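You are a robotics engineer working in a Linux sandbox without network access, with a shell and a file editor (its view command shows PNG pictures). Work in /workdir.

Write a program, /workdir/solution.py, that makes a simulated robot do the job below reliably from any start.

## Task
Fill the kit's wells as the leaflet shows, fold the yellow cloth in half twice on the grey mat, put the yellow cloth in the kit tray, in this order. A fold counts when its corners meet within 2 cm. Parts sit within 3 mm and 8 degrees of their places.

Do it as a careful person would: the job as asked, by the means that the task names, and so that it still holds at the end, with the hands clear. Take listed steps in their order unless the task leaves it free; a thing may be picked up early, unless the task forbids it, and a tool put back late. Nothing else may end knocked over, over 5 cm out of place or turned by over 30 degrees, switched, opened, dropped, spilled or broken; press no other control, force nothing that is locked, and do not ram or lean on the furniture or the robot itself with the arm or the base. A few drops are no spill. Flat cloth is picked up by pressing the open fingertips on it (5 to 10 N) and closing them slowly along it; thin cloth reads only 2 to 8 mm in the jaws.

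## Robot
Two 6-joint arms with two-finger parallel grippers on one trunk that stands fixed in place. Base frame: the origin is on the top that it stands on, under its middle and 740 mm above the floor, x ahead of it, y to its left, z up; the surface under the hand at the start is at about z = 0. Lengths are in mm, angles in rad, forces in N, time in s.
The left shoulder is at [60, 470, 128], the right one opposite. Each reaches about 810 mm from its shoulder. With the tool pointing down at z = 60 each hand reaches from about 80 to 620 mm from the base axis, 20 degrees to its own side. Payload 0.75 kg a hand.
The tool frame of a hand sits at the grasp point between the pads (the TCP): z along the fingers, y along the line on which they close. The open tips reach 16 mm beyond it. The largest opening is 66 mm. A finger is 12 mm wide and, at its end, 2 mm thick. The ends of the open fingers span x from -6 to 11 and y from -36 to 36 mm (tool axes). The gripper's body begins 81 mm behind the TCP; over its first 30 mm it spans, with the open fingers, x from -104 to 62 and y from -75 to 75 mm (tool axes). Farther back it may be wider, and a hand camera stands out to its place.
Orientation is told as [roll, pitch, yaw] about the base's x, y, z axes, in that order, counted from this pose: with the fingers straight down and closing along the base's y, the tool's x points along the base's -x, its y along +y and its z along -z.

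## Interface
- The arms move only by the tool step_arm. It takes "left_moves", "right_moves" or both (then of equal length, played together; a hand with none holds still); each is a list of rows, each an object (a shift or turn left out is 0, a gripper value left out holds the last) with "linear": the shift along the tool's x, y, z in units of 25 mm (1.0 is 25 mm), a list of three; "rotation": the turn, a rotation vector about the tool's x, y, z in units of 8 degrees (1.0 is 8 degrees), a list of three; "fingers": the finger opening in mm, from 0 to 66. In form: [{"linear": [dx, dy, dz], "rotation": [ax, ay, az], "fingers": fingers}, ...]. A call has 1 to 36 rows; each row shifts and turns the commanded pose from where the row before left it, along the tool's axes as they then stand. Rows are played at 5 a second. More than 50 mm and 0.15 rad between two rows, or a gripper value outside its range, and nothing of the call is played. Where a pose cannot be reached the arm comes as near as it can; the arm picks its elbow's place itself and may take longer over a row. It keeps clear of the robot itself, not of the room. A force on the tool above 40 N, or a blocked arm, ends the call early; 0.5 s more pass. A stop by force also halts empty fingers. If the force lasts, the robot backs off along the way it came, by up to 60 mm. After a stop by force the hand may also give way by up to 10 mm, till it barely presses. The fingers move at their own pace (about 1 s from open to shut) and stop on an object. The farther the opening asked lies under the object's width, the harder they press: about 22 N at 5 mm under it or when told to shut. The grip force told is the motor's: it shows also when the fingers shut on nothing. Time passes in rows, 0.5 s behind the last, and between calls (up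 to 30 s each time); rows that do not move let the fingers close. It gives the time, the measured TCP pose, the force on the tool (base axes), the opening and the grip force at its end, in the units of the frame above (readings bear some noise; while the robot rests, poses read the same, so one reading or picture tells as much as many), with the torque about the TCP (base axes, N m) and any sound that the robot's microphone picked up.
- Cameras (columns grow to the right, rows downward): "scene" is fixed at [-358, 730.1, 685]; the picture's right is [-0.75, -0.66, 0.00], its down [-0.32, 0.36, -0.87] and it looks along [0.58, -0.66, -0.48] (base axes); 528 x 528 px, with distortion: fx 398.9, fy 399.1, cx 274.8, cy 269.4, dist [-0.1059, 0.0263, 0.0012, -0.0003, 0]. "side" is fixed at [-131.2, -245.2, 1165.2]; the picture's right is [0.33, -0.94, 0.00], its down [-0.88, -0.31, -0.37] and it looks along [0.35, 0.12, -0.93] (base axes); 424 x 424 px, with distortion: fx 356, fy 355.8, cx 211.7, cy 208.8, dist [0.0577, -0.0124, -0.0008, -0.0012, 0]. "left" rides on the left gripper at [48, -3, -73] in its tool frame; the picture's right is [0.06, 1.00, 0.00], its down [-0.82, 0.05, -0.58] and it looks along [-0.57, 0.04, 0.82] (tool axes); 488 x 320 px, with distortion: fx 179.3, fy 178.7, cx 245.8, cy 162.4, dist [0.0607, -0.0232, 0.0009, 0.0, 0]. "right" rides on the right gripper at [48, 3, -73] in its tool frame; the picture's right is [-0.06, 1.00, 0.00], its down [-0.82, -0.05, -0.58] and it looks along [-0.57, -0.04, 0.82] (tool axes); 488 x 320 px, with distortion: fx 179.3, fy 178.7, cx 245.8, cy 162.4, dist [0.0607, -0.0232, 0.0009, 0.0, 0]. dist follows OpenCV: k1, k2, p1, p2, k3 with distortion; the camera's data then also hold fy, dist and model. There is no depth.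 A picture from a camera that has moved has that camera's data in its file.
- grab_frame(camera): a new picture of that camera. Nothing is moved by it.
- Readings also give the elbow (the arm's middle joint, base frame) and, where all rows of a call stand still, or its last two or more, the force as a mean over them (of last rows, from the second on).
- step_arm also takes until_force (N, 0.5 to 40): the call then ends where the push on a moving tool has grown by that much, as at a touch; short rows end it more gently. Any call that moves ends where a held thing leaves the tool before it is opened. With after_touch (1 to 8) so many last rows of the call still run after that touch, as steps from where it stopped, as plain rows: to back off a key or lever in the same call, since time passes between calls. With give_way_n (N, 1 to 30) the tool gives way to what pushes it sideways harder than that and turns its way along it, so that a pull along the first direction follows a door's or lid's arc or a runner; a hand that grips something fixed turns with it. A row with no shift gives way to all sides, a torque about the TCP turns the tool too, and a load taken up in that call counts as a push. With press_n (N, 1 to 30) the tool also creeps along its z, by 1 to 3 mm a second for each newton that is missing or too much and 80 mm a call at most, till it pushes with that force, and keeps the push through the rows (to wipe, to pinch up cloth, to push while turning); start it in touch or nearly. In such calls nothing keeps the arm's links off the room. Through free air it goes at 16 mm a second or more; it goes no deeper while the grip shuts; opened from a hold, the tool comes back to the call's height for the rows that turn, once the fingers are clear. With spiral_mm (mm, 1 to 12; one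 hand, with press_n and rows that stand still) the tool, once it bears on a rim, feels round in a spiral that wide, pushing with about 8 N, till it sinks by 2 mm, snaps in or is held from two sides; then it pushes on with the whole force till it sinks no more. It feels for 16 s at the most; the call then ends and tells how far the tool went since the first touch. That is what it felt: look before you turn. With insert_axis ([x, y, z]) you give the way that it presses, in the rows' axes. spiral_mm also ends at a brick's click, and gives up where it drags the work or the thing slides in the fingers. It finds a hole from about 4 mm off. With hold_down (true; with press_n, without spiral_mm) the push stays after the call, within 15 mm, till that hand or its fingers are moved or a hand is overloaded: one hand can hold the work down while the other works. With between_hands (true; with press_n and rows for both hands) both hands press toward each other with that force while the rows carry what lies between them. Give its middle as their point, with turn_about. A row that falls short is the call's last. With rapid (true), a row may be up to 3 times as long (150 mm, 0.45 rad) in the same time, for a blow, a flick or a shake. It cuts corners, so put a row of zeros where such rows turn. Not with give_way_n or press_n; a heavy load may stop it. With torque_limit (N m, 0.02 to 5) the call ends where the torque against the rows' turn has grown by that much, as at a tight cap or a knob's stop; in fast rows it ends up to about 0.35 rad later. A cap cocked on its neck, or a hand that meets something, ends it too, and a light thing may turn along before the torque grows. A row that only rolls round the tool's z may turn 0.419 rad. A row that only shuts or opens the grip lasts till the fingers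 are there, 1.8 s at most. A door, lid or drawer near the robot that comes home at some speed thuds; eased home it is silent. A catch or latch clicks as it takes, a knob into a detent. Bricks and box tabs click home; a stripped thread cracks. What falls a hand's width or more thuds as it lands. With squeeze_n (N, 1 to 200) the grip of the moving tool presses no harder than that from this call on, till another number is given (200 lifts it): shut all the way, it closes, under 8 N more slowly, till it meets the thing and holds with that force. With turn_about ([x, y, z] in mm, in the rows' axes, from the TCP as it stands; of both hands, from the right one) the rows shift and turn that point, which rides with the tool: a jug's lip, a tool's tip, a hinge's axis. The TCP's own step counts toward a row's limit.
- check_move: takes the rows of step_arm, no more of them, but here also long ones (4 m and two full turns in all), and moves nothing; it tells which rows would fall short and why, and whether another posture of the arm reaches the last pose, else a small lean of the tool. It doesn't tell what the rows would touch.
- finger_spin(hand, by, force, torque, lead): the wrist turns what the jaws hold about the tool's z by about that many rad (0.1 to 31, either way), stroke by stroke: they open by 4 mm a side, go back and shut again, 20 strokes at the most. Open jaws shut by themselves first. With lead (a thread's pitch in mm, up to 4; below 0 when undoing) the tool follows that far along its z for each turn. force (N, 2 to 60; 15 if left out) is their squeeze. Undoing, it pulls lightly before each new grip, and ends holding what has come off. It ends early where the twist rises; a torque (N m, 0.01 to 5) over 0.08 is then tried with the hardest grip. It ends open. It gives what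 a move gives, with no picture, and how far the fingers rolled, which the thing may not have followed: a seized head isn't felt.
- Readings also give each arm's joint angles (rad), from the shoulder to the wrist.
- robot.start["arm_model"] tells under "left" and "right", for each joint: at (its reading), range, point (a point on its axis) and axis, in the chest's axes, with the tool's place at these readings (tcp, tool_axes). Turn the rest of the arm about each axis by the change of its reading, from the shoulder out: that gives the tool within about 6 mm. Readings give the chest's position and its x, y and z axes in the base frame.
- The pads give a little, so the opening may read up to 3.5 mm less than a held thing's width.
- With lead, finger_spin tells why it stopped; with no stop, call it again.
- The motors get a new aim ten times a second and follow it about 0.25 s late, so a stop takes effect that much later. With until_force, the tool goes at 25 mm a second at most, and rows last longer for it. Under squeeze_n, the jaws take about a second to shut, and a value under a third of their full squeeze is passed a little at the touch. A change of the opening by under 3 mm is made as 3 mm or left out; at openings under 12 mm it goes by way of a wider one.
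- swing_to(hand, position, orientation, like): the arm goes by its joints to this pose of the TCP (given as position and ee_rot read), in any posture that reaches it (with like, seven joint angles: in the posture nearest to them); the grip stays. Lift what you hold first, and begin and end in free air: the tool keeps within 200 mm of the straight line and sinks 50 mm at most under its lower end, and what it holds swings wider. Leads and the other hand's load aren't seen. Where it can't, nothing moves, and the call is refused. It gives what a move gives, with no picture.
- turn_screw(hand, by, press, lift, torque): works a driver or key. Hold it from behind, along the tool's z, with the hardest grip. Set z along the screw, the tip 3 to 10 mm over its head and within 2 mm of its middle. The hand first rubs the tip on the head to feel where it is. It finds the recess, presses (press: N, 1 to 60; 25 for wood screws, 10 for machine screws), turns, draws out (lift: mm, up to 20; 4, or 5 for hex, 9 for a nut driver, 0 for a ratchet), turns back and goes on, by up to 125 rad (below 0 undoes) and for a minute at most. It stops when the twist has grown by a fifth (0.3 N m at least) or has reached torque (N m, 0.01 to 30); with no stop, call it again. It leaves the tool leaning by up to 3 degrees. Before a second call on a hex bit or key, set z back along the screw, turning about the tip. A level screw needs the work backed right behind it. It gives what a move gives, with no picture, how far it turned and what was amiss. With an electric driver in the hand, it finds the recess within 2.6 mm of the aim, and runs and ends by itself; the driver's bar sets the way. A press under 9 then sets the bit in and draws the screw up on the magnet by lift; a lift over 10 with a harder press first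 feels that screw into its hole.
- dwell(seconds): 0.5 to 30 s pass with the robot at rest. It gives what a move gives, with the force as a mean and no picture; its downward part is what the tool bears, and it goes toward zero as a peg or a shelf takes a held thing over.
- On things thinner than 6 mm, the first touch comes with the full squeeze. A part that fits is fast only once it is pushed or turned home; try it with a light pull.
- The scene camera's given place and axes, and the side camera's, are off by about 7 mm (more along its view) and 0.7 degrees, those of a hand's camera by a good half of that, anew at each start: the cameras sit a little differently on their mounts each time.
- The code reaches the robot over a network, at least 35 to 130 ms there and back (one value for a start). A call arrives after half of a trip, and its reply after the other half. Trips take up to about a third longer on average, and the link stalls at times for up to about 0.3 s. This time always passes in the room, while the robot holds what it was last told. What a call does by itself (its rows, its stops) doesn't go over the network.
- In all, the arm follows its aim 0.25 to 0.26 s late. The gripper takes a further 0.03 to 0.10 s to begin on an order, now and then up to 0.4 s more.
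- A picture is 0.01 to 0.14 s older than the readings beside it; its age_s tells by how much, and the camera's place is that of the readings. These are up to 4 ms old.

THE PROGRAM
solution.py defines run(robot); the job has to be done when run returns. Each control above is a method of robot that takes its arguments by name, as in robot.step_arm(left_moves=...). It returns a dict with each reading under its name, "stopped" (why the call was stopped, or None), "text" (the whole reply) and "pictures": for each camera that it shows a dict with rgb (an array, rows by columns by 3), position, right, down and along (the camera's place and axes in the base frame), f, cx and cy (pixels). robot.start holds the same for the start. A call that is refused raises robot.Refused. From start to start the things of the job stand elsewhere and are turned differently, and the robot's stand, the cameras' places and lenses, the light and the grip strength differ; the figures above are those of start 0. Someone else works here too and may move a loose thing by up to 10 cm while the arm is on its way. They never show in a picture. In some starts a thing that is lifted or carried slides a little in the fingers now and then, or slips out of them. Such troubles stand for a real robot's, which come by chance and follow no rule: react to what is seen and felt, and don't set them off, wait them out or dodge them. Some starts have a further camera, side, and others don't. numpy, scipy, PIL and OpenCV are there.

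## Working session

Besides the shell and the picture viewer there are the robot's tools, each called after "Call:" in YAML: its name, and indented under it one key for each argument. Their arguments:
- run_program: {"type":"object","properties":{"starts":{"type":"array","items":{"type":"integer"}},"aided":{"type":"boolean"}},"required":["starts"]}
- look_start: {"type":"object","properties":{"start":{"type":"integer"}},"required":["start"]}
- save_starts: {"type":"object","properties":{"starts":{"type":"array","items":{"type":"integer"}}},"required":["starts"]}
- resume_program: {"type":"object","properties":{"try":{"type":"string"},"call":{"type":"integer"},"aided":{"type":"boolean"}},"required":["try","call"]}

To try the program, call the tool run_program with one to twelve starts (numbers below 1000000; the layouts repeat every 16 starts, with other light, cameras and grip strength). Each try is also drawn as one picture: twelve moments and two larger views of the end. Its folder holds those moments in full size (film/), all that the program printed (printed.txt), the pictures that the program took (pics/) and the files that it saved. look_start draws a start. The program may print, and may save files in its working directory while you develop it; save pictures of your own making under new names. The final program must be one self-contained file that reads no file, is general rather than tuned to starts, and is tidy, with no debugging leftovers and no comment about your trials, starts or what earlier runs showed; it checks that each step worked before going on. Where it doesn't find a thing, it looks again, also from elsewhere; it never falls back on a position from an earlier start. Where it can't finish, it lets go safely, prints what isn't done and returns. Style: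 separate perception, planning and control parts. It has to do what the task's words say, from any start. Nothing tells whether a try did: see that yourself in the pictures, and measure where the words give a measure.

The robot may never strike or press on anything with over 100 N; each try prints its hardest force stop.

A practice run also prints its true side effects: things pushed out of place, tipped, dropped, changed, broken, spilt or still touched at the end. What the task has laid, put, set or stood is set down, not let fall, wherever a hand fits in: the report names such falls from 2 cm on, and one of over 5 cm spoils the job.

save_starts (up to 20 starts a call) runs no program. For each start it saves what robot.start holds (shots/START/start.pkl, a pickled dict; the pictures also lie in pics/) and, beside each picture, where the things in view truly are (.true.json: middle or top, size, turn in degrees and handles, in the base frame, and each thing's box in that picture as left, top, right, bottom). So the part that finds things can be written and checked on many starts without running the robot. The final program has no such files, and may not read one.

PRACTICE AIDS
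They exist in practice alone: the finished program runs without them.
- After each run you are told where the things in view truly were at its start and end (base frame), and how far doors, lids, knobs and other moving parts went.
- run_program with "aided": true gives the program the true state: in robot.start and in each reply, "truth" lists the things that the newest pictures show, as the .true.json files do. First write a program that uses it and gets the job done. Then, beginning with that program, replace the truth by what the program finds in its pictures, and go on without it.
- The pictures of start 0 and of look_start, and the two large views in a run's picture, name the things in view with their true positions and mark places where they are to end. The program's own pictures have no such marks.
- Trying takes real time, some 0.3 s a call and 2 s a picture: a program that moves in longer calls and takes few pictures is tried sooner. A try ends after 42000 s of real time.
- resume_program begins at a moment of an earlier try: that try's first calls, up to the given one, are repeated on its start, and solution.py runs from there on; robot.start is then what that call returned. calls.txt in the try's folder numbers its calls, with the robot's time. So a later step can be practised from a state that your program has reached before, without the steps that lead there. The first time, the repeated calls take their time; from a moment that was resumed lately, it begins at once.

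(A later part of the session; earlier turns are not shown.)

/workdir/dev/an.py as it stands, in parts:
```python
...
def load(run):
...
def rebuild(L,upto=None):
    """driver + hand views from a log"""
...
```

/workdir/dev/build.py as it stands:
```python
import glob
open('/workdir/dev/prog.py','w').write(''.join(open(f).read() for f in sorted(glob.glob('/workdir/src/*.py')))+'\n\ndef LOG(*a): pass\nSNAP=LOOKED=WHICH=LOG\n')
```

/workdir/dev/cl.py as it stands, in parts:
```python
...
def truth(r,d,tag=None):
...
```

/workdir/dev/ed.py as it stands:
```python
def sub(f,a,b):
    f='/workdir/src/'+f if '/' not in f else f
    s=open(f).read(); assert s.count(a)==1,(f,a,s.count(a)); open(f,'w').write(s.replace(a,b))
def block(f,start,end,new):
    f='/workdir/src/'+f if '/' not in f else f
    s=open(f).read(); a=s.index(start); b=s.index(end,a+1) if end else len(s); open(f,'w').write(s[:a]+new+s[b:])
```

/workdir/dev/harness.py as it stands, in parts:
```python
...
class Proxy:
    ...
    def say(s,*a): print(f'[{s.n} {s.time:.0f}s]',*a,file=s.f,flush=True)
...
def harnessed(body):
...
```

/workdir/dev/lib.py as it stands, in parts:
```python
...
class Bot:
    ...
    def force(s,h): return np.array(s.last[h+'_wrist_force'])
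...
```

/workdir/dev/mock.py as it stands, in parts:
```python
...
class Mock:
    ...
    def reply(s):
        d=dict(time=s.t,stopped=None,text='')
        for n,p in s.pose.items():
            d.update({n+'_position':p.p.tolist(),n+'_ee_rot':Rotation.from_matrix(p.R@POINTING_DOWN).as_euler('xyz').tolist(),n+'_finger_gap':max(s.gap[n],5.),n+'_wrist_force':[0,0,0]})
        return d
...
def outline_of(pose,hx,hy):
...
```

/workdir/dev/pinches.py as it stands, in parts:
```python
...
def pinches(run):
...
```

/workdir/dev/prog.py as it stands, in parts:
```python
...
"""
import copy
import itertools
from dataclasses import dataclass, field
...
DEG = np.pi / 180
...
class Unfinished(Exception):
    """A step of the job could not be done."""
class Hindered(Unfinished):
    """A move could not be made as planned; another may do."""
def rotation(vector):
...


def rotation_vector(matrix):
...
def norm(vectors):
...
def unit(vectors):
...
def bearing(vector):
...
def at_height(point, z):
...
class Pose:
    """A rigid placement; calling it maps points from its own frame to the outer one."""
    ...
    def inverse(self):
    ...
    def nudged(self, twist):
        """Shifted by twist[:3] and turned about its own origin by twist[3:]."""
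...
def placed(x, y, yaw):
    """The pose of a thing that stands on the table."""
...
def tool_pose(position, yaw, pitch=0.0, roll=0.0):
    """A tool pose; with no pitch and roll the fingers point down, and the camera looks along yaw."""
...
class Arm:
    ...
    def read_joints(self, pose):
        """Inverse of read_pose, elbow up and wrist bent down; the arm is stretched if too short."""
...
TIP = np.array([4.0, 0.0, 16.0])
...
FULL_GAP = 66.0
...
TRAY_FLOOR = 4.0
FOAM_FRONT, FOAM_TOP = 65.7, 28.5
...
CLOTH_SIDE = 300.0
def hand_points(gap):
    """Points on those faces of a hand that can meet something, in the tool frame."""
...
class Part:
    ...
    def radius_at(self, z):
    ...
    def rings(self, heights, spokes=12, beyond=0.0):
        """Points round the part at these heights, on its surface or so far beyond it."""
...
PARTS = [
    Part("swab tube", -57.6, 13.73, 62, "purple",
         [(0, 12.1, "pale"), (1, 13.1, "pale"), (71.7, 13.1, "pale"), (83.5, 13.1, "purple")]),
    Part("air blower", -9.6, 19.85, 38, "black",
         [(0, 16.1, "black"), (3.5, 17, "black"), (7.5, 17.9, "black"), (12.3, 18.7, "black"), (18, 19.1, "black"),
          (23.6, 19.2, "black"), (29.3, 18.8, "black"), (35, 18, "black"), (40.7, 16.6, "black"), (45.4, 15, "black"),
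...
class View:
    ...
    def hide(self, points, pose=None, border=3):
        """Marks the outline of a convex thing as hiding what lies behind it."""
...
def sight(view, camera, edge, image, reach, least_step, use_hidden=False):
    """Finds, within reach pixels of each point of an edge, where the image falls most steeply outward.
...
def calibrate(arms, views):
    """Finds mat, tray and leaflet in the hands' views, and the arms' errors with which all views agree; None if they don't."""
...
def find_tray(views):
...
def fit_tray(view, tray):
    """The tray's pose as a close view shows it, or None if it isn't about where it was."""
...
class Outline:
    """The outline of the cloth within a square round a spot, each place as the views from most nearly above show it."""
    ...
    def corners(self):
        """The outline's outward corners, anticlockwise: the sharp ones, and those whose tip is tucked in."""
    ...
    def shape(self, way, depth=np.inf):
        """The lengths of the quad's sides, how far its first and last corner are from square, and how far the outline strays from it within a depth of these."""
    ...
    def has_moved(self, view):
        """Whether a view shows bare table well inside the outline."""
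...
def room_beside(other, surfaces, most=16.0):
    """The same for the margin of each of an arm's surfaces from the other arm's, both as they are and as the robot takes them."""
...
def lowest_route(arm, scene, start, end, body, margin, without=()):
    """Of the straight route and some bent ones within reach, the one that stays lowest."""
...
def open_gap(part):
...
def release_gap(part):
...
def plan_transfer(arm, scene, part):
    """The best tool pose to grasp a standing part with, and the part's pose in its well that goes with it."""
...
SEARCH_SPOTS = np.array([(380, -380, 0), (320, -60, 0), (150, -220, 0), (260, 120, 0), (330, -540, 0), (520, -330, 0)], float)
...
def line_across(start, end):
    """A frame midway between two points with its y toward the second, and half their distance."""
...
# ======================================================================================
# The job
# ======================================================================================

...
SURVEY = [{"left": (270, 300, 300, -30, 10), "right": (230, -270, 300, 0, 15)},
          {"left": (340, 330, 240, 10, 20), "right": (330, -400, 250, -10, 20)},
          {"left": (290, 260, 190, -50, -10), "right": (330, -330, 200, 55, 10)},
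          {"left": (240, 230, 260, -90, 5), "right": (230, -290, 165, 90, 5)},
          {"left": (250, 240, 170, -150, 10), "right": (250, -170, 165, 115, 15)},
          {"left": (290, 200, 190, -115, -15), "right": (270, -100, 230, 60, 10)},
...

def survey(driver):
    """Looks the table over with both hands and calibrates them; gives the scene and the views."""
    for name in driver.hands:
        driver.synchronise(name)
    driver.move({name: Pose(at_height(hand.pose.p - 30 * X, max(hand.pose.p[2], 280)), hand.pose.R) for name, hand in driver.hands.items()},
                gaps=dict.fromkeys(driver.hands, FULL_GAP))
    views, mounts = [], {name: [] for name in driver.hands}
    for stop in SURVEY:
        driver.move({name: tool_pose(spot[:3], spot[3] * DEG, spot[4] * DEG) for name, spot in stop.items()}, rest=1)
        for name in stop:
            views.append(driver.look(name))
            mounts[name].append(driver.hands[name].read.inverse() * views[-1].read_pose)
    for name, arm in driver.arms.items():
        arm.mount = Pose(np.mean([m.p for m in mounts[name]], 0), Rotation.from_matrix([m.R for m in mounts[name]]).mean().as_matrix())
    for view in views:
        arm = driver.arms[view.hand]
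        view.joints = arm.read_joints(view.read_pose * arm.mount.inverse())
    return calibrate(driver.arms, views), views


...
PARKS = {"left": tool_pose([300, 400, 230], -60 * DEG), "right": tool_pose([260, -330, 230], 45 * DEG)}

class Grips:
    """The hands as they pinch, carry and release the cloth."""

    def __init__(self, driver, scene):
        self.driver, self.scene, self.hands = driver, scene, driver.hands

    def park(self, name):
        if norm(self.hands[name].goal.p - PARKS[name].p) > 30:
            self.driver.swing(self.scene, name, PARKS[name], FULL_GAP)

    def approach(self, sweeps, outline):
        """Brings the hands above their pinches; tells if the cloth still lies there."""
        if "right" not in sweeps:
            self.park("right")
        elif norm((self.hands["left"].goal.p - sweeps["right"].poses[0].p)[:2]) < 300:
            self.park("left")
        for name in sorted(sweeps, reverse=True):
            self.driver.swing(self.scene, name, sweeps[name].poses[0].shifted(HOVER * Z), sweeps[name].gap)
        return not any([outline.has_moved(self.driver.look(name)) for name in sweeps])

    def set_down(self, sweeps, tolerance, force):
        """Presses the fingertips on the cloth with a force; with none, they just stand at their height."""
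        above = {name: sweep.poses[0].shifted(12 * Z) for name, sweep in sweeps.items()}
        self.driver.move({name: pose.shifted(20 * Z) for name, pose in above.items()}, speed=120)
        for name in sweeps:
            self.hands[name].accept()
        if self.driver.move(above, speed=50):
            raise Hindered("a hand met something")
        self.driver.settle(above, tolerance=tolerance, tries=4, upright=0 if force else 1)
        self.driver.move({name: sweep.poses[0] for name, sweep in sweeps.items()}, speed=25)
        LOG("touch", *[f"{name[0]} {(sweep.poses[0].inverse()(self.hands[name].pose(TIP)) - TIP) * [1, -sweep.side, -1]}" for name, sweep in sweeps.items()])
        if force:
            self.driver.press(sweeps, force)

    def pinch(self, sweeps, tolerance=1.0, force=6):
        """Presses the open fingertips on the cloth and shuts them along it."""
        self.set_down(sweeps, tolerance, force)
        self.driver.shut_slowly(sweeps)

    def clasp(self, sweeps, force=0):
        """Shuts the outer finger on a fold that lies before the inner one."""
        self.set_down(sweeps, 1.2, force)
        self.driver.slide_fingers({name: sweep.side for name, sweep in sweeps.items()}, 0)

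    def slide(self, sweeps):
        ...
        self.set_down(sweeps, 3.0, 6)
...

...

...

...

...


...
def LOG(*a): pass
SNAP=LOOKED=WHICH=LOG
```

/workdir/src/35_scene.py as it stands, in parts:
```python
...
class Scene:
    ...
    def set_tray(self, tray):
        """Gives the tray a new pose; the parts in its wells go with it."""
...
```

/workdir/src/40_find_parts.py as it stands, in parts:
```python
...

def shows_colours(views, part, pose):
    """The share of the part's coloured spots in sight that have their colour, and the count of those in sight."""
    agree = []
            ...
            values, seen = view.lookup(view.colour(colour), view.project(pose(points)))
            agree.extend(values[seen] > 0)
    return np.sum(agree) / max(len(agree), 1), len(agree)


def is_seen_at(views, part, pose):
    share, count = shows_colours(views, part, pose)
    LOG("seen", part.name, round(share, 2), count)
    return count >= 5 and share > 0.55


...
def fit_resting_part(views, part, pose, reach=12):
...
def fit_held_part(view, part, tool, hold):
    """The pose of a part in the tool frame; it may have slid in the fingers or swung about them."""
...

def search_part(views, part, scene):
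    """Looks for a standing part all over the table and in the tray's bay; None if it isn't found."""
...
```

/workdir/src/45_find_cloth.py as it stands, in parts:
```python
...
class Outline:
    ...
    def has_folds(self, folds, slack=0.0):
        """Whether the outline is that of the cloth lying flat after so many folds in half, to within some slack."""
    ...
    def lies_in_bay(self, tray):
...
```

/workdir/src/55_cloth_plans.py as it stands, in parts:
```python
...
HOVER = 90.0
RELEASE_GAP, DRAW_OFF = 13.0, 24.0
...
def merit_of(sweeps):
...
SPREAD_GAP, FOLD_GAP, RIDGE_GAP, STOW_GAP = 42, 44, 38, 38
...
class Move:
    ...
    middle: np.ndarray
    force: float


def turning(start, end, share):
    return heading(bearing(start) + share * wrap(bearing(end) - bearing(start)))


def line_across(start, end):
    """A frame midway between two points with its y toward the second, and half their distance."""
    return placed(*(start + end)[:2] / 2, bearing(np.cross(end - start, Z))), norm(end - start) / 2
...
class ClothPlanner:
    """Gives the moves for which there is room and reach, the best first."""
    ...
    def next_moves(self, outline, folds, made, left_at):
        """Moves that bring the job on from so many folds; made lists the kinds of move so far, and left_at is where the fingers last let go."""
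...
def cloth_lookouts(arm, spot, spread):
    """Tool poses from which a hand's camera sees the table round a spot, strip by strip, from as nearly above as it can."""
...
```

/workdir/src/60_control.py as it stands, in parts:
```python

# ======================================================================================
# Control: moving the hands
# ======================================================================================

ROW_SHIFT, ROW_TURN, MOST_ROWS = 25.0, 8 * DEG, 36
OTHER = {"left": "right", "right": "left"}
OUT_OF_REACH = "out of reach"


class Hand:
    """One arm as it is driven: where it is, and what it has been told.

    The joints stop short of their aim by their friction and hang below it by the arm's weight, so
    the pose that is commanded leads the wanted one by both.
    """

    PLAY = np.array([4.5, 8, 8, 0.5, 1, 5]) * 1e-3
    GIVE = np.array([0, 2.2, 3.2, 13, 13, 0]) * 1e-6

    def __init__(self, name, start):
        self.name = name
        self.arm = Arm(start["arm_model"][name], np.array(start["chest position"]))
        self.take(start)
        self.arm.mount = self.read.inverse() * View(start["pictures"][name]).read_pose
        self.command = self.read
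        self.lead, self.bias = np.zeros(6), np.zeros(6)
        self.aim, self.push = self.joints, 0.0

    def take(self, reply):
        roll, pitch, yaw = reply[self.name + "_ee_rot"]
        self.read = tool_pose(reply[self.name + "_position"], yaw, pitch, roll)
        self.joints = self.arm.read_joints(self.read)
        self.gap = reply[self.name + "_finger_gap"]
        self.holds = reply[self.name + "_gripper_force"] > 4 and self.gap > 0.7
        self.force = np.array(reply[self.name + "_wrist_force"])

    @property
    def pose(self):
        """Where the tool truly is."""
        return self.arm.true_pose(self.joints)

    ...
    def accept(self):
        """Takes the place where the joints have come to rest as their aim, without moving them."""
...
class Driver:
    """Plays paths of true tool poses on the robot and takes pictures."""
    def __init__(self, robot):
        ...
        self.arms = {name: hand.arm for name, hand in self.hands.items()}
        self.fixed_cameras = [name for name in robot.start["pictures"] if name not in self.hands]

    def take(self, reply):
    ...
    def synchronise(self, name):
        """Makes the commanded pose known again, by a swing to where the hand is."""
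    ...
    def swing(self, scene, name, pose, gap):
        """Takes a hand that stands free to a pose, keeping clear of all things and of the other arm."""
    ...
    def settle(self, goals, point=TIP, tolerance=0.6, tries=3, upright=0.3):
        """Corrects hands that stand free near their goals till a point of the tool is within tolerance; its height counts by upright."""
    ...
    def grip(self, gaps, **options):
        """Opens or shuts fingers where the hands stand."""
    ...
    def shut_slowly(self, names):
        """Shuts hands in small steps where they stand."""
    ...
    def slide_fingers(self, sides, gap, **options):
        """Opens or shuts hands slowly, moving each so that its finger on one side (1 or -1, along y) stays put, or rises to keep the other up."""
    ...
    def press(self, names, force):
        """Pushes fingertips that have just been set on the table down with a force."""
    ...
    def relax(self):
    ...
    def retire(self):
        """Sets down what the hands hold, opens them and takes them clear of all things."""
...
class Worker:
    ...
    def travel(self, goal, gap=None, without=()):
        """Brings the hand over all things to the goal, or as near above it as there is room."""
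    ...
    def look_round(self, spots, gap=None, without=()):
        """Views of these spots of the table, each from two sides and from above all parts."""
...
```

```bash
cd /workdir && cat > /tmp/e3.py <<'E'
import sys; sys.path.insert(0,'/workdir/dev')
from ed import *
block('80_job.py','def survey(driver):',None,'''def look_over(driver, rise):
    """Takes both hands through the survey's poses, raised by rise; gives their views and sets their cameras' mounts by them."""
    for name, arm in driver.arms.items():
        arm.errors = np.zeros_like(arm.errors)
        driver.synchronise(name)
    driver.move({name: Pose(at_height(hand.pose.p - 30 * X, max(hand.pose.p[2], 280)), hand.pose.R) for name, hand in driver.hands.items()},
                gaps=dict.fromkeys(driver.hands, FULL_GAP))
    views, mounts = [], {name: [] for name in driver.hands}
    for stop in SURVEY:
        driver.move({name: tool_pose(spot[:3] + rise * Z, spot[3] * DEG, spot[4] * DEG) for name, spot in stop.items()}, rest=1)
        for name in stop:
            views.append(driver.look(name))
            mounts[name].append(driver.hands[name].read.inverse() * views[-1].read_pose)
    for name, arm in driver.arms.items():
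        arm.mount = Pose(np.mean([m.p for m in mounts[name]], 0), Rotation.from_matrix([m.R for m in mounts[name]]).mean().as_matrix())
    for view in views:
        arm = driver.arms[view.hand]
        view.joints = arm.read_joints(view.read_pose * arm.mount.inverse())
    return views


def survey(driver):
    """Finds the things on the table and calibrates the arms on them; gives the scene and a rough outline of the cloth."""
    for rise in (0, 25, 50):
        views = look_over(driver, rise)
        scene = calibrate(driver.arms, views)
        if scene:
            found = {part: search_part(views, part, scene) for part in PARTS}
            LOG("parts", [pose and pose.p for pose in found.values()])
            scene.parts = {part: pose for part, pose in found.items() if pose}
            return scene, Outline(views, scene, scene.mat.p, 500, 4)
    raise Unfinished("the mat and the tray can't be made out")
''')
sub('80_job.py','# The job\n','# The job: getting to know the table\n')
open('/workdir/src/82_kit.py','w').write('''

# ======================================================================================
# The job: filling the wells
# ======================================================================================

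class Kit(Worker):
    """Puts the parts into their wells with the right hand."""

    def __init__(self, driver, scene):
        super().__init__(driver, scene, "right")

    def fill(self):
        self.driver.move({"left": PARKS["left"]})
        for part in PARTS:
            if part not in self.scene.parts:
                self.find(part, [])
        for part in PARTS:
            self.put_in(part)
        self.travel(PARKS["right"], FULL_GAP)

    def put_in(self, part):
        for _ in range(7):
            grasp, seat = plan_transfer(self.hand.arm, self.scene, part)
            hold = self.pick(part, grasp)
            if hold:
                origin, grasp = self.scene.parts[part], self.hand.goal
                try:
                    self.insert(part, hold, self.scene.tray.inverse() * seat)
                    self.scene.seated.append(part)
                    return
                except Hindered as reason:
                    LOG("HINDERED", part.name, reason, self.hand.gap)
                    if self.hand.holds:
                        self.put_back(part, grasp)
                        self.scene.parts[part] = origin
            self.find(part, [at_height(self.scene.parts.pop(part).p, 0)])
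        raise Unfinished(f"the {part.name} doesn't go into its well")

    def find(self, part, likely):
        """Looks for a part at the likely spots, then all over the table."""
        self.load = np.zeros((0, 3))
        self.move(Pose(at_height(self.hand.goal.p, max(self.hand.goal.p[2], 140)), self.hand.goal.R), speed=120)
        views = []
        for spots in filter(len, (likely, SEARCH_SPOTS[:2], SEARCH_SPOTS[2:])):
            views += self.look_round(spots, FULL_GAP)
            pose = search_part(views, part, self.scene)
            LOG("again", part.name, pose and pose.p)
            if pose:
                self.scene.parts[part] = pose
                return self.check_tray()
        raise Unfinished(f"the {part.name} isn't found standing anywhere")

    def check_tray(self):
        """Looks whether the tray is where it was, and else finds it anew."""
        self.travel(PARKS["right"], FULL_GAP)
        views, known = [self.driver.look("right")], self.scene.tray
        tray = fit_tray(views, known)
        if tray and norm(tray.p - known.p) < 3:
            return
        for spots in ([known.p], SEARCH_SPOTS[:3], SEARCH_SPOTS[3:]):
            views += self.look_round(spots, FULL_GAP)
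            guess = find_tray(views)
            tray = fit_tray(sorted(views, key=lambda view: norm(view.pose.p - guess.p))[:3], guess, spread=15)
            if tray:
                self.scene.set_tray(tray)
                return self.travel(PARKS["right"], FULL_GAP)
        raise Unfinished("the tray can't be found")

    def aim_at(self, part, grasp):
        """Looks at the part, and gives the grasp moved to where it stands; None if it is gone."""
        pose = fit_resting_part([self.driver.look("right")], part, self.scene.parts[part])
        if pose is None:
            return None
        shift, self.scene.parts[part] = pose.p - self.scene.parts[part].p, pose
        LOG("aim", part.name, shift)
        return grasp.shifted(shift)

    def pick(self, part, grasp):
        """Grasps a standing part; gives its pose in the tool frame, or None."""
        self.travel(grasp.shifted((part.height - part.grip_height + 20) * Z), open_gap(part))
        grasp = self.aim_at(part, grasp)
        if grasp is None:
            return None
        self.driver.settle({"right": grasp.shifted((self.hand.goal.p[2] - grasp.p[2]) * Z)}, tolerance=2.5)
        if self.move(grasp, speed=70):
            return None
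        grasp = self.aim_at(part, grasp)
        if grasp is None:
            return None
        self.driver.settle({"right": grasp}, tolerance=1.1)
        hold = self.hand.pose.inverse() * Pose(self.scene.parts[part].p, rotation(grasp.facing * Z))
        self.driver.grip({"right": 0})
        LOG("gripped", self.hand.gap, hold(part.grip_height * Z))
        if abs(self.hand.gap + 3 - 2 * part.radius_at(part.grip_height)) > 9:
            self.driver.grip({"right": open_gap(part)})
            return None
        return hold.shifted(-hold(part.grip_height * Z)[1] * Y)

    def put_back(self, part, grasp):
        """Stands the held part where it was taken, feeling for the table since it may have slid in the fingers."""
        slide = (part.height - part.grip_height) * Z
        if norm((self.hand.goal.p - grasp.p)[:2]) > 25:
            self.load = np.r_[self.load, self.load - slide @ grasp.R]
            self.travel(grasp.shifted(slide), without=[part])
        for _ in range(2):
            self.move(grasp, speed=22, until_force=6)
        self.driver.grip({"right": open_gap(part)})

    def insert(self, part, hold, seat):
        """Carries the held part to its seat, given in the tray's frame, and lets go there."""
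        scene, hand = self.scene, self.hand
        above = seat.shifted((FOAM_TOP + 13 - TRAY_FLOOR) * Z)
        lookout = above.shifted(-66 * X * (part.mark == "black"))
        self.load = hold(part.rings(np.linspace(0, part.height, 6)))
        route = lowest_route(hand.arm, scene, hand.goal.shifted(8 * Z), scene.tray * above * hold.inverse(),
                             np.r_[hand_points(hand.gap), self.load], 10, [part])
        stopped = self.move(route[0], speed=60) or self.move(route[1:] + [scene.tray * lookout * hold.inverse()], speed=130)
        for _ in range(8):
            scene.parts[part] = hand.pose * hold
            if stopped not in (None, OUT_OF_REACH) or not hand.holds:
                raise Hindered("the part has slipped or met something")
            hold = self.line_up(part, hold, above)
            self.lower(scene.tray * seat * hold.inverse())
            foot = (scene.tray * seat).inverse()((hand.pose * hold).p)
            LOG("down", foot, hand.force, hand.gap)
            if foot[2] < 6:
                return self.release(part, scene.tray * seat)
            stopped = self.move([scene.tray * pose * hold.inverse() for pose in (above, lookout)], speed=40)
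        raise Hindered("the part jams")

    def line_up(self, part, hold, above):
        """Measures the held part and the tray, and sets the part's foot over its well; gives how it is held."""
        view = self.driver.look("right")
        seen = fit_held_part(view, part, self.hand.pose, hold)
        if seen is None:
            raise Hindered("the part isn't seen in the fingers")
        LOG("held", seen.p - hold.p, rotation_vector(seen.R @ hold.R.T) / DEG, self.hand.gap)
        for other, pose in {**self.scene.parts, part: self.hand.pose * seen}.items():
            view.hide(pose(other.rings(other.heights)))
        tray = fit_tray([view], self.scene.tray)
        if tray is None:
            raise Hindered("the tray isn't where it was")
        self.scene.set_tray(tray)
        goal = tray * above * seen.inverse()
        if norm(goal.p - self.hand.pose.p) > 4:
            self.move(goal, speed=70)
        self.driver.settle({"right": goal}, seen.p, 1.2, 2)
        LOG("lined", self.hand.pose(seen.p) - goal(seen.p))
        return seen

    def lower(self, seated):
        """Lowers the held part into its well, in steps that are each aimed anew till it is at the rim."""
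        rim = FOAM_TOP - TRAY_FLOOR
        for height in (rim + 8, rim + 4):
            self.hand.accept()
            self.move(seated.shifted(height * Z), speed=20)
        self.hand.accept()
        self.move([seated.shifted((rim + 1) * Z), seated.shifted(-6 * Z)], speed=22, until_force=5)

    def release(self, part, seat):
        """Lets go of a part in its well, and looks whether it stands there."""
        self.driver.grip({"right": release_gap(part)})
        self.load = np.zeros((0, 3))
        self.scene.parts[part] = seat
        self.move(self.hand.goal.shifted((part.height - part.grip_height + 22) * Z), speed=100)
        if not (is_seen_at([self.driver.look("right")], part, seat) or is_seen_at(self.look_round([at_height(seat.p, 0)], FULL_GAP), part, seat)):
            raise Hindered("the part isn't seen in its well")
''')
sub('40_find_parts.py','''def is_seen_at(views, part, pose):
    share, count = shows_colours(views, part, pose)
    LOG("seen", part.name, round(share, 2), count)
    return count >= 5 and share > 0.55
''','''def is_seen_at(views, part, seat):
    """Whether the views show the part standing out of its well."""
    share, count = shows_colours(views, part, seat, FOAM_TOP)
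    LOG("seen", part.name, round(share, 2), count)
    return count >= 5 and share > 0.5
''')
sub('40_find_parts.py','''def shows_colours(views, part, pose):
    """The share of the part's coloured spots in sight that have their colour, and the count of those in sight."""''','''def shows_colours(views, part, pose, above=0.0):
    """The share of the part's coloured spots in sight above a height that have their colour, and the count of those in sight."""''')
sub('40_find_parts.py','agree.extend(values[seen] > 0)','agree.extend(values[seen & (pose(points)[:, 2] > above)] > 0)')
sub('60_control.py','OUT_OF_REACH = "out of reach"\n','OUT_OF_REACH = "out of reach"\nPARKS = {"left": tool_pose([300, 400, 230], -60 * DEG), "right": tool_pose([260, -330, 230], 45 * DEG)}\n')
open('/workdir/src/84_cloth.py','w').write('''

# ======================================================================================
# The job: the cloth
# ======================================================================================

class Cloth:
    """Opens and folds the cloth and lays it in the tray, judging from its outline after each move what has to come next."""

    FOLDS_AFTER = {"hang": 0, "first fold": 1, "second fold": 2}
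    MOST_MOVES = 45

    def __init__(self, driver, scene, outline):
        self.driver, self.scene, self.outline = driver, scene, outline
        self.grips, self.planner = Grips(driver, scene), ClothPlanner(driver.arms, scene)
        self.folds, self.made, self.left_at = 0, [], []

    def fold_twice(self):
        self.look(self.outline.centre)
        self.work_till(lambda: self.folds == 2)

    def stow(self):
        self.work_till(lambda: self.outline.lies_in_bay(self.scene.tray))
        if self.folds < 2:
            raise Unfinished("the cloth lies in the tray, but its folds have shifted")

    def work_till(self, is_done):
        failures, shifted = 0, False
        for _ in range(self.MOST_MOVES):
            moves = list(itertools.islice(self.planner.next_moves(self.outline, self.folds, self.made, self.left_at), failures + 1))
            if not moves:
                raise Unfinished("the hands can't get at the cloth")
            move, spot = moves[-1], self.outline.centre
            LOG("MOVE", move.kind, round(merit_of(move.sweeps)), {n: (s.poses[0](TIP), np.round(s.poses[0].R[:, 2] * 100), np.round(s.poses[-1].R[:, 2] * 100)) for n, s in move.sweeps.items()})
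            try:
                self.grips.approach(move.sweeps)
                shifted = not shifted and any(self.outline.has_moved(self.driver.look(name)) for name in move.sweeps)
                if not shifted:
                    self.make(move)
                    failures, spot = 0, move.middle
            except Hindered as reason:
                LOG("HINDERED", reason)
                failures += 1
            self.look(spot)
            if self.folds and not self.outline.has_folds(self.folds):
                self.folds, self.made = 0, ["misfold"]
            if is_done():
                return
        raise Unfinished("the cloth doesn't come to lie as it should")

    def make(self, move):
        try:
            self.grips.drag(move) if move.is_drag else self.grips.lay(move)
        except Hindered:
            self.grips.give_up(move.sweeps)
            raise
        self.folds = self.FOLDS_AFTER.get(move.kind, self.folds)
        self.made.append(move.kind)
        self.left_at = [move.sweeps[name].poses[-1](TIP) for name in sorted(move.sweeps)]

    def look(self, spot):
        """Finds the cloth's outline round a spot; looks on where it goes out of sight, and elsewhere if it isn't there."""
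        views, elsewhere, unsure = [], list(SEARCH_SPOTS), 0
        while unsure < 3:
            name = "right" if spot[1] < -100 else "left"
            self.grips.park(OTHER[name])
            for pose in cloth_lookouts(self.driver.arms[name], spot, (150, 90, 70)[self.folds]):
                with contextlib.suppress(Hindered):
                    self.driver.swing(self.scene, name, pose, FULL_GAP)
                views.append(self.driver.look(name))
            self.outline = Outline(views, self.scene, spot, 400, 2)
            if self.outline.area < 0.05 * CLOTH_SIDE ** 2:
                if not elsewhere:
                    raise Unfinished("the cloth can't be found")
                spot, views = elsewhere.pop(), []
            elif self.outline.sure.mean() > 0.97:
                break
            else:
                spot, unsure = self.outline.points[~self.outline.sure].mean(0), unsure + 1
        LOOKED(self, len(views))


# ======================================================================================
# The job as a whole
# ======================================================================================

def run(robot):
    driver, undone = Driver(robot), ["fill the wells", "fold the cloth twice", "put the folded cloth in the tray"]
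    try:
        scene, outline = survey(driver)
        kit, cloth = Kit(driver, scene), Cloth(driver, scene, outline)
        kit.fill()
        undone.pop(0)
        cloth.fold_twice()
        undone.pop(0)
        kit.check_tray()
        cloth.stow()
        print("Done: the wells are filled, and the cloth is folded twice and lies in the tray.")
    except (Unfinished, robot.Refused) as reason:
        print(f"Not done: {', '.join(undone)}.  Reason: {reason}.")
        with contextlib.suppress(robot.Refused):
            driver.retire()
''')
open('/workdir/src/65_grips.py','w').write('''

class Grips:
    """The hands as they drag, pinch, carry and release the cloth."""

    def __init__(self, driver, scene):
        self.driver, self.scene, self.hands = driver, scene, driver.hands

    def park(self, name):
        """Takes a hand out of the other's way; that one gives way first if it has to."""
        try:
            if norm(self.hands[name].goal.p - PARKS[name].p) > 30:
                self.driver.swing(self.scene, name, PARKS[name], FULL_GAP)
        except Hindered:
            for each in (OTHER[name], name):
                self.driver.swing(self.scene, each, PARKS[each], FULL_GAP)

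    def approach(self, sweeps):
        """Brings the hands above their first stops."""
        if "right" not in sweeps:
            self.park("right")
        elif norm((self.hands["left"].goal.p - sweeps["right"].poses[0].p)[:2]) < 300:
            self.park("left")
        for name in sorted(sweeps, reverse=True):
            self.driver.swing(self.scene, name, sweeps[name].poses[0].shifted(HOVER * Z), sweeps[name].gap)

    def hover(self, sweeps, height):
        goals = {name: sweep.poses[0].shifted(height * Z) for name, sweep in sweeps.items()}
        if any(norm(self.hands[name].goal.p - goal.p) > 1 for name, goal in goals.items()) and self.driver.move(goals, speed=120):
            raise Hindered("a hand met something")

    def set_down(self, sweeps, tolerance, force):
        """Presses the fingertips on the cloth with a force; with none, they just stand at their height."""
        above = {name: sweep.poses[0].shifted(12 * Z) for name, sweep in sweeps.items()}
        self.hover(sweeps, 32)
        for name in sweeps:
            self.hands[name].accept()
        if self.driver.move(above, speed=50):
            raise Hindered("a hand met something")
        self.driver.settle(above, tolerance=tolerance, tries=4, upright=0 if force else 1)
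        self.driver.move({name: sweep.poses[0] for name, sweep in sweeps.items()}, speed=25)
        LOG("touch", *[f"{name[0]} {(sweep.poses[0].inverse()(self.hands[name].pose(TIP)) - TIP) * [1, -sweep.side, -1]}" for name, sweep in sweeps.items()])
        if force:
            self.driver.press(sweeps, force)

    def drag(self, move):
        """Draws the cloth along under the fingertips."""
        self.set_down(move.sweeps, 3.0, move.force)
        self.driver.move({name: sweep.poses[1] for name, sweep in move.sweeps.items()}, speed=60)
        self.driver.relax()
        self.lift(move.sweeps)

    def lay(self, move):
        """Grasps the cloth, takes it through the stops and lets go."""
        if move.kind == "second fold":
            self.pinch_in_turn(move.sweeps, move.force)
        elif move.kind == "stow":
            self.clasp(move.sweeps, move.force)
        else:
            self.pinch(move.sweeps, move.force)
        SNAP(move.kind + " pinch")
        self.carry(move.sweeps, slice(1, 3))
        SNAP(move.kind + " hang")
        self.carry(move.sweeps, slice(3, None))
        self.driver.settle({name: sweep.poses[-1] for name, sweep in move.sweeps.items()}, tolerance=1.5, tries=2, upright=1)
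        SNAP(move.kind + " land")
        self.let_go(move.sweeps, drawn=move.kind != "second fold")

    def pinch(self, sweeps, force):
        """Presses the open fingertips on the cloth and shuts them along it."""
        self.set_down(sweeps, 1.0, force)
        self.driver.shut_slowly(sweeps)
        self.check_hold(sweeps)

    def pinch_in_turn(self, sweeps, force):
        """Pinches with the right hand and raises that ridge, so that it runs on through all layers to where the left one pinches."""
        right, left = ({name: sweeps[name]} for name in ("right", "left"))
        self.hover(sweeps, 32)
        self.pinch(right, force)
        self.driver.move({"right": sweeps["right"].poses[0].shifted(25 * Z), "left": self.hands["left"].goal}, 50, {"left": RIDGE_GAP})
        SNAP("tent")
        self.pinch(left, force)

    def clasp(self, sweeps, force):
        """Shuts the outer finger on a fold that lies before the inner one."""
        self.set_down(sweeps, 1.2, force)
        self.driver.slide_fingers({name: sweep.side for name, sweep in sweeps.items()}, 0)
        self.check_hold(sweeps)

    def check_hold(self, names):
        self.driver.relax()
        LOG("pinched", *[f"{name[0]} {round(self.hands[name].force[2])}N gap {self.hands[name].gap}" for name in names])
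        if min(self.hands[name].gap for name in names) < 0.7:
            raise Hindered("a hand has missed the cloth")

    def carry(self, sweeps, stops):
        """Takes the hands through some of their stops together, to the end even if the cloth slips from one."""
        routes = {name: sweep.poses[stops] for name, sweep in sweeps.items()}
        for _ in range(4):
            if not self.driver.move(routes, speed=105):
                return
            passed = min(np.argmin([norm(pose.p - self.hands[name].pose.p) for pose in route]) for name, route in routes.items())
            routes = {name: route[passed:] for name, route in routes.items()}

    def let_go(self, sweeps, drawn):
        """Opens the hands a little and draws them on, so that the pinched ridge falls over as a fold; if not drawn it stays raised."""
        self.driver.grip({name: self.hands[name].gap + RELEASE_GAP for name in sweeps})
        if drawn:
            self.driver.move({name: self.hands[name].goal.shifted(3 * Z - DRAW_OFF * sweep.side * unit(sweep.poses[-1].R[:, 1] * [1, 1, 0]))
                              for name, sweep in sweeps.items()}, speed=60)
        self.lift(sweeps)

    def give_up(self, sweeps):
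        """Smooths out what the hands have pinched, and leaves them clear of it."""
        self.driver.relax()
        self.driver.slide_fingers(dict.fromkeys(sweeps, 0), max(sweep.gap for sweep in sweeps.values()) + 4)
        self.lift(sweeps)

    def lift(self, names):
        self.driver.move({name: self.hands[name].goal.shifted(70 * Z) for name in names}, speed=80)
''')
sub('55_cloth_plans.py','''    force: float


def turning''','''    force: float

    @property
    def is_drag(self):
        """Whether the cloth is only drawn over the table, from one stop to another."""
        return all(len(sweep.poses) == 2 for sweep in self.sweeps.values())


def turning''')
sub('10_geometry.py','import copy\n','import contextlib\nimport copy\n')
sub('60_control.py','''        self.fixed_cameras = [name for name in robot.start["pictures"] if name not in self.hands]
''','')
E
python3 /tmp/e3.py && python3 dev/build.py && python3 -c "
import sys; sys.path.insert(0,'dev'); import prog"; python3 -m pyflakes dev/prog.py 2>&1 | head
```

```text
python3.13: No module named pyflakes
```

```bash
cd /workdir && cat > /tmp/e4.py <<'E'
import sys; sys.path.insert(0,'/workdir/dev')
from ed import *
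block('82_kit.py','        views, known = [self.driver','        for spots in ([known.p]','''        views, known = [self.driver.look("right")], self.scene.tray
        tray = fit_tray([without_parts(views[0], self.scene)], known)
        if tray and norm(tray.p - known.p) < 4:
            return
        self.driver.swing(self.scene, "left", PARKS["left"], FULL_GAP)
''')
sub('82_kit.py','''        for other, pose in {**self.scene.parts, part: self.hand.pose * seen}.items():
            view.hide(pose(other.rings(other.heights)))
        tray = fit_tray([view], self.scene.tray)
''','''        self.scene.parts[part] = self.hand.pose * seen
        tray = fit_tray([without_parts(view, self.scene)], self.scene.tray)
''')
sub('40_find_parts.py','def search_part(','''def without_parts(view, scene):
    """Marks the parts as hiding what lies behind them in a view, and gives the view."""
    for part, pose in scene.parts.items():
        view.hide(pose(part.rings(part.heights)))
    return view


def search_part(''')
E
python3 /tmp/e4.py && python3 dev/build.py && cat > dev/job.py <<'E'
"""the whole job under the harness: logs the truth beside what the program sees"""
import os,re
from harness import *
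from prog import *
START=int(re.search(r'start(\d+)',os.getcwd()).group(1)) if 'start' in os.getcwd() else 0
def ints(a): return np.round(a).astype(int).tolist()
class TimeUp(BaseException): pass
def apart(r):
    C=r.corners(); return np.sort(norm(C[:,None]-C)[np.triu_indices(4,1)])
def hooks(r,cap=1e9,after=None):
    """after(r,cloth) runs after each look"""
    r.keep.update(looks=[],snaps=[]); survey0=P.survey; make0=P.Cloth.make; r.move=None
    def survey(d):
        scene,o=survey0(d); tc=r.truth['kit tray']['centre']; r.off=scene.tray*placed(tc[0],tc[1],0).inverse(); r.d=d
        r.keep.update(arms=d.arms,scene=scene,off=r.off); return scene,o
    def make(c,move): r.move=move; make0(c,move); r.made=move
    def which(c):
        dist=norm((r.off(r.corners())-c.tip)[:,:2]); return f'c{dist.argmin()}@{dist.min():.0f} m{c.merit:.2f}'
    def looked(c,n):
        idx=[i for i,x in enumerate(r.calls) if x['name']=='grab_frame'][-n]; C=r.off(r.corners()); t=r.truth['yellow cloth']; s,sk,st=c.outline.shape()
        m=getattr(r,'made',None); r.made=None; kind=m.kind if m else 'none'; r.keep['looks'].append((kind,idx,len(r.calls)))
        seen=('| seen',round(c.outline.area/900),ints(s),round(sk/DEG,1),round(st,1),'ok' if c.outline.has_folds(c.folds) else 'not')
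        if kind in ('first fold','second fold','stow'):
            end,way=(np.mean([s.poses[i](TIP) for s in m.sweeps.values()],0) for i in (-1,-2)); laid=placed(*end[:2],bearing(end-way))
            r.say('RESULT',kind,'pairs',ints(apart(r)),'C',ints(laid.inverse()(C)),t['top_z'],*seen)
        else: r.say('LOOK',kind,n,ints(C),ints(apart(r)),t['lies_open'],t['top_z'],*seen)
        if after: after(r,c,kind)
        if r.time>cap and c.folds==0: raise TimeUp
    def snap(tag):
        if not tag.startswith(('second','tent')): return
        n0=len(r.calls); [r.d.look(n) for n in ('left','scene')]; r.keep['snaps'].append((tag,n0,len(r.calls)))
        sw=r.move.sweeps; a,b=(sw[n].poses[0 if tag.endswith(('tent','pinch')) else -1](TIP) for n in ('left','right')); f=line_across(a,b)[0]
        r.say(tag,ints(f.inverse()(r.off(r.corners()))),[ints(f.inverse()(h.pose(TIP))) for h in r.d.hands.values()],[h.gap for h in r.d.hands.values()])
    P.survey,P.Cloth.make,P.WHICH,P.LOOKED,P.SNAP=survey,make,which,looked,snap
def job(cap=1e9,after=None,before=None):
    def body(r):
        hooks(r,cap,after)
        if before: before(r)
        P.print=lambda *a: (r.say('PRINT',*a),print(*a))
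        try: P.run(r)
        except TimeUp: r.say('time up')
    return harnessed(body)
E
cat > dev/dry.py <<'E'
"""dry.py LAYOUT..: the cloth's whole course with made-up outlines, on the kinematic mock"""
import sys; sys.path.insert(0,'/workdir/dev')
from mock import *
import time
np.set_printoptions(precision=1,suppress=True,linewidth=200)
P.LOG=lambda *a: a[0] in ('touch','pinched','landed','slid','PULL') or print('   ',*[str(x).replace('array','') for x in a])
S=pickle.load(open('/workdir/dev/scenes.pkl','rb'))
for k in map(int,sys.argv[1:]):
    arms,sc=S[k]; sc.parts={p:sc.tray*p.well for p in PARTS}; sc.seated=list(PARTS); m=Mock(pickle.load(open(f'/workdir/shots/{k}/start.pkl','rb'))); d=Driver(m); t=time.time()
    for n,h in d.hands.items(): h.arm=d.arms[n]=arms[n]
    d.move(PARKS); c=Cloth(d,sc,None); sq=c.planner.square; flat=outline_of(sq*Pose([-25,-20,0])*placed(0,0,.3),148,148)
    strip=outline_of(STRIP_PLACES[0]*Pose(-54*X),74,148); packet=outline_of(PACKET_PLACES[0]*Pose(-60*X),72,74)
    nxt=[outline_of(sq*Pose([-75,-70,0]),70,70),outline_of(sq*Pose([0,50,0]),140,110),outline_of(sq*Pose([-15,0,0]),125,148),outline_of(sq*Pose([-15,30,0]),130,148),flat,
         strip,outline_of(PACKET_PLACES[0]*Pose(-60*X),90,74),outline_of(sq*placed(0,0,.8),180,70),flat,outline_of(STRIP_PLACES[0]*Pose([-154,150,0]),74,148),strip,packet,outline_of(sc.tray*Pose(-32*X),74,74)]
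    c.outline=nxt[0]
    def look(spot):
        name="right" if spot[1] < -100 else "left"; c.grips.park(OTHER[name])
        for pose in cloth_lookouts(d.arms[name],spot,(150,90,70)[c.folds]): d.swing(sc,name,pose,66)
        c.outline=nxt.pop(0)
    c.look=look; worst={}
    def snap(tag):
        worst[tag]=round(float(room_beside(d.hands['left'].surfaces,d.hands['right'].surfaces,40)),1)
    P.SNAP=snap; hover0=Grips.hover
    def hover(g,sw,h): hover0(g,sw,h); snap('hover%d'%len(worst))
    Grips.hover=hover
    c.fold_twice(); c.stow(); d.retire(); Grips.hover=hover0; print(k,len(nxt),m.t,time.time()-t,{a:b for a,b in worst.items() if b<40})
E
python3 - <<'E'
import sys; sys.path.insert(0,'/workdir/dev')
from ed import *
sub('/workdir/dev/mock.py',"n+'_wrist_force':[0,0,0]}","n+'_wrist_force':[0,0,0],n+'_gripper_force':30*(s.gap[n]<5)}")
E
python3 dev/dry.py 2 8 2>&1 | cut -c1-260
```

```text
    MOVE pull -4 {'left': (([231.2, 151.2,   0.1]), ([   0.,    0., -100.]), ([   0.,    0., -100.]))}
    MOVE pull -5 {'left': (([123.9, 118.7,   1.3]), ([-24.,   0., -97.]), ([-24.,   0., -97.]))}
    SPREAD spread near [ 95. 205.   0.] [(([110.8, 312.8]), None), (([110.5,  17.3]), None)]
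    MOVE spread near -50 {'left': (([138.8, 299.3,   0.1]), ([   0.,    0., -100.]), ([  0.,  36., -93.])), 'right': (([138.5,  30.8,   0.1]), ([   0.,    0., -100.]), ([-62.,  27., -74.]))}
    MOVE slide near -1 {'left': (([130. , 195. ,   0.1]), ([   0.,    0., -100.]), ([   0.,    0., -100.]))}
    MOVE first fold -55 {'right': (([262.6,  22.6,   0.1]), ([   0.,    0., -100.]), ([   0.,    0., -100.])), 'left': (([187.4, 267.4,   0.1]), ([   0.,    0., -100.]), ([  7.,  10., -99.]))}
    MOVE second fold -87 {'right': (([254.6,  78.3,   1.3]), ([-19.,  15., -97.]), ([-19.,  15., -97.])), 'left': (([165.4, 145.6,   1.3]), ([ 19., -15., -97.]), ([ 19., -15., -97.]))}
    HANG [215.9 220.5   0. ] None 47
    MOVE hang -20 {'left': (([220. , 186.8,   0.1]), ([   0.,    0., -100.]), ([ 26., -24., -93.]))}
    MOVE pull -26 {'left': (([174.8,   6.7,   0.7]), ([  0., -12., -99.]), ([ -0.,  24., -97.]))}
    MOVE first fold -55 {'right': (([262.6,  22.6,   0.1]), ([   0.,    0., -100.]), ([   0.,    0., -100.])), 'left': (([187.4, 267.4,   0.1]), ([   0.,    0., -100.]), ([  7.,  10., -99.]))}
    MOVE shift -4 {'left': (([209.1, 183. ,   0.1]), ([   0.,    0., -100.]), ([   0.,    0., -100.]))}
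    MOVE second fold -87 {'right': (([254.6,  78.3,   1.3]), ([-19.,  15., -97.]), ([-19.,  15., -97.])), 'left': (([165.4, 145.6,   1.3]), ([ 19., -15., -97.]), ([ 19., -15., -97.]))}
    MOVE stow -15 {'right': (([175. ,  49.4,   5.5]), ([   0.,    0., -100.]), ([   0.,    0., -100.]))}
2 0 405.40000000000003 11.56739068031311 {'hover2': 22.5, 'spread near pinch': 25.3, 'spread near land': 17.3, 'hover11': 16.1, 'hover12': 16.1, 'tent': 20.4, 'hover14': 20.8, 'second fold pinch': 29.3, 'second fold hang': 21.8, 'second fold land': 15.4, 'hove
    MOVE pull -5 {'left': (([211.2, 151.2,   0.1]), ([   0.,    0., -100.]), ([   0.,    0., -100.]))}
    MOVE pull -10 {'left': (([103.9, 118.7,   1.9]), ([-36.,   0., -93.]), ([-36.,   0., -93.]))}
    SPREAD spread near [ 75. 205.   0.] [(([ 90.8, 312.8]), None), (([90.5, 17.3]), None)]
    not clear between
    SPREAD spread near [ 85. 195.   0.] [(([ 90.8, 312.8]), None), (([90.5, 17.3]), None)]
    not clear between
    SPREAD spread near [100. 195.   0.] [(([ 90.8, 312.8]), None), (([90.5, 17.3]), None)]
    MOVE spread near -93 {'right': (([118.5,  30.8,   1.3]), ([ -0., -24., -97.]), ([-62.,   0., -79.])), 'left': (([118.8, 299.3,   0.7]), ([ -0., -12., -99.]), ([-62.,   0., -79.]))}
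    MOVE slide near -1 {'left': (([110. , 195. ,   0.1]), ([   0.,    0., -100.]), ([   0.,    0., -100.]))}
    MOVE first fold -84 {'right': (([242.6,  22.6,   0.1]), ([   0.,    0., -100.]), ([  7.,  10., -99.])), 'left': (([167.4, 267.4,   0.1]), ([   0.,    0., -100.]), ([ 22.,  29., -93.]))}
    MOVE second fold -95 {'right': (([254.6,  78.3,   1.3]), ([-19.,  15., -97.]), ([   0.,    0., -100.])), 'left': (([165.4, 145.6,   1.3]), ([ 19., -15., -97.]), ([ 37., -29., -88.]))}
    HANG [215.9 220.5   0. ] None 47
    MOVE hang -13 {'left': (([220. , 186.8,   0.1]), ([   0.,    0., -100.]), ([   0.,    0., -100.]))}
    MOVE pull -10 {'left': (([154.8,   6.7,   0.1]), ([   0.,    0., -100.]), ([   0.,    0., -100.]))}
    MOVE first fold -84 {'right': (([242.6,  22.6,   0.1]), ([   0.,    0., -100.]), ([  7.,  10., -99.])), 'left': (([167.4, 267.4,   0.1]), ([   0.,    0., -100.]), ([ 22.,  29., -93.]))}
    MOVE shift -6 {'left': (([209.1, 183. ,   0.7]), ([  0., -12., -99.]), ([  0., -24., -97.]))}
    MOVE second fold -95 {'right': (([254.6,  78.3,   1.3]), ([-19.,  15., -97.]), ([   0.,    0., -100.])), 'left': (([165.4, 145.6,   1.3]), ([ 19., -15., -97.]), ([ 37., -29., -88.]))}
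    MOVE stow -15 {'right': (([175. ,  49.4,   5.5]), ([   0.,    0., -100.]), ([   0.,    0., -100.]))}
8 0 401.4 16.616469144821167 {'hover2': 0.5, 'spread near pinch': 5.0, 'spread near land': 17.8, 'first fold land': 14.1, 'hover11': 17.4, 'hover12': 17.4, 'tent': 17.7, 'hover14': 17.7, 'second fold pinch': 33.6, 'second fold land': 24.6, 'hover25': 17.4, 'ho
```

```bash
cd /workdir && cat > dev/drykit.py <<'E'
"""drykit.py LAYOUT: every branch of the parts' course on the kinematic mock, with perception stubbed"""
import sys; sys.path.insert(0,'/workdir/dev')
from mock import *
np.set_printoptions(precision=1,suppress=True,linewidth=200)
P.LOG=lambda *a: a[0] in ('HINDERED','again') and print('   ',*a)
S=pickle.load(open('/workdir/dev/scenes.pkl','rb')); k=int(sys.argv[1])
arms,sc=S[k]; import json,glob
T={t['name']:t for f in glob.glob(f'/workdir/shots/{k}/pics/*.true.json') for t in (lambda j: j if isinstance(j,list) else j.get('things',j.get('truth')))(json.load(open(f))) if 'centre' in t}
where={p:Pose(at_height(T[p.name]['centre'],0)) for p in PARTS}; sc.parts={p:where[p] for p in PARTS[1:]}; sc.seated=[]
m=Mock(pickle.load(open(f'/workdir/shots/{k}/start.pkl','rb'))); d=Driver(m)
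for n,h in d.hands.items(): h.arm=d.arms[n]=arms[n]
kit=Kit(d,sc); cur=[None]; put0=kit.put_in
def put(part): cur[0]=part; put0(part); print(part.name,'in',round(m.t))
kit.put_in=put; rep0=m.reply
def reply():
    r=rep0()
    if m.gap['right']<1 and cur[0]: r['right_finger_gap']=2*cur[0].radius_at(cur[0].grip_height)-3; r['right_gripper_force']=30
    return r
m.reply=reply
def script(answers,default):
    return lambda *a,**kw: default(*a,**kw) if not answers or answers.pop(0) else None
P.search_part=script([0,1,0,1],lambda v,p,s: where[p]); P.fit_resting_part=script([1,0],lambda v,p,pose: pose)
P.fit_held_part=script([1,0],lambda v,p,t,h: h); P.fit_tray=script([1,1,1,1,1,0,0,0,1],lambda v,t,spread=3: t); P.find_tray=lambda v: sc.tray.shifted(10*X)
P.is_seen_at=script([1,0,1,0,0],lambda *a: True)
P.survey=lambda d_: (_ for _ in ()).throw(Unfinished('test'))
d.move({'right':PARKS['right']}); kit.fill(); kit.check_tray(); m.gap['right']=0; d.take(m.reply()); d.retire(); print(m.gap,d.hands['right'].pose.p); P.run(m)
E
python3 dev/drykit.py 2 && python3 dev/drykit.py 8 | tail -3
```

```text
    again swab tube None
    again swab tube [ 318. -190.    0.]
    again swab tube None
    again swab tube [ 318. -190.    0.]
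swab tube in 87
    HINDERED air blower the part isn't seen in the fingers 31.526315789473685
    again air blower [ 322. -406.    0.]
air blower in 153
    HINDERED dust brush the tray isn't where it was 16.734375
    again dust brush [314. -60.   0.]
    HINDERED dust brush the part isn't seen in its well 66.0
    again dust brush [314. -60.   0.]
dust brush in 273
spray bottle in 299
putty jar in 319
{'left': 66.0, 'right': 56.0} [ 264.1 -331.1  159. ]
Not done: fill the wells, fold the cloth twice, put the folded cloth in the tray.  Reason: test.
putty jar in 322
{'left': 66.0, 'right': 56.0} [ 264.8 -329.4  159.1]
Not done: fill the wells, fold the cloth twice, put the folded cloth in the tray.  Reason: test.
```

```bash
cd /workdir && cat > exps/036.py <<'E'
import sys; sys.path.insert(0,'/workdir/dev')
from job import *
def before(r):
    line0=P.Kit.line_up; state=dict(done=START%3==2,n=0)
    def line_up(k,part,hold,above):
        if not state['done'] and part is PARTS[(START//3)%5]:
            state['done']=True
            if START%3==0: raise Hindered('forced')
            r.say('forced tray shift'); k.scene.set_tray(k.scene.tray.nudged(np.array([-22,-14,0,0,0,.07])))
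        return line0(k,part,hold,above)
    P.Kit.line_up=line_up
    if START%2==0:
        pinch0=P.Grips.pinch
        def pinch(g,sw,force):
            if list(sw)==['left'] and r.move.kind=='second fold' and not state['n']: state['n']=1; force=3; r.say('light press')
            pinch0(g,sw,force)
        P.Grips.pinch=pinch
def after(r,c,kind):
    if kind=='second fold' and START%2==0 and not r.keep.get('forced'):
        r.keep['forced']=True; c.outline.has_folds=lambda *a: False; r.say('forced misfold')
run=job(720,after,before)
E
cp exps/036.py solution.py; cat > /tmp/c.py <<'E'
import sys; sys.path.insert(0,'/workdir/dev')
from an import *
P.LOG=lambda *a: print(*a)
for run in ('035_start102','035_start99'):
    L=load(run); d,vs=rebuild(L); sc=calibrate(d.arms,vs[:16]); print(sc.tray.p,L['keep']['scene'].tray.p)
    print([ (lambda x: x and x.p)(search_part(vs[:16],p,sc)) for p in PARTS])
    v=[x for x in vs[:16] if x.hand=='right'][2]; print(fit_tray([v],sc.tray) is not None)
    g=find_tray([x for x in vs[:16] if x.hand=='right'][2:5]); print(g.p,g.yaw,sc.tray.yaw); t=fit_tray([x for x in vs[:16] if x.hand=='right'][2:5],g,15); print(t.p,t.yaw)
E
python3 /tmp/c.py
```

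```text
mats [(374, 269), (376, 269), (303, 245)]
agreeing 2485
[ 124.2 -220.4    0. ] [ 124.7 -220.8    0. ]
[array([243.9, -26. ,   0. ]), array([ 332.3, -231.2,    0. ]), array([357.8,  -3.2,   0. ]), array([ 268.2, -422.1,    0. ]), array([ 376.8, -391.7,    0. ])]
tray fit 98 [-0.2 -0.2  0. ]
True
[ 126. -216.    0.] 0.0 0.009408226283801065
tray fit 454 [-1.7 -4.3  0. ]
[ 124.3 -220.3    0. ] 0.008911873085603051
mats [(377, 270), (370, 270), (379, 270)]
agreeing 2540
[ 124.2 -222.2    0. ] [ 124.1 -223.5    0. ]
[array([306. ,   7.4,   0. ]), array([ 334.5, -266.3,    0. ]), array([ 396.1, -363.1,    0. ]), array([ 309.7, -347.2,    0. ]), array([ 413.9, -437.5,    0. ])]
tray fit 97 [-0.4 -0.3  0. ]
True
[ 126. -222.    0.] 0.0 -0.0034254898512101847
tray fit 421 [-1.7 -0.1  0. ]
[ 124.3 -222.1    0. ] -0.0045136612617548925
```

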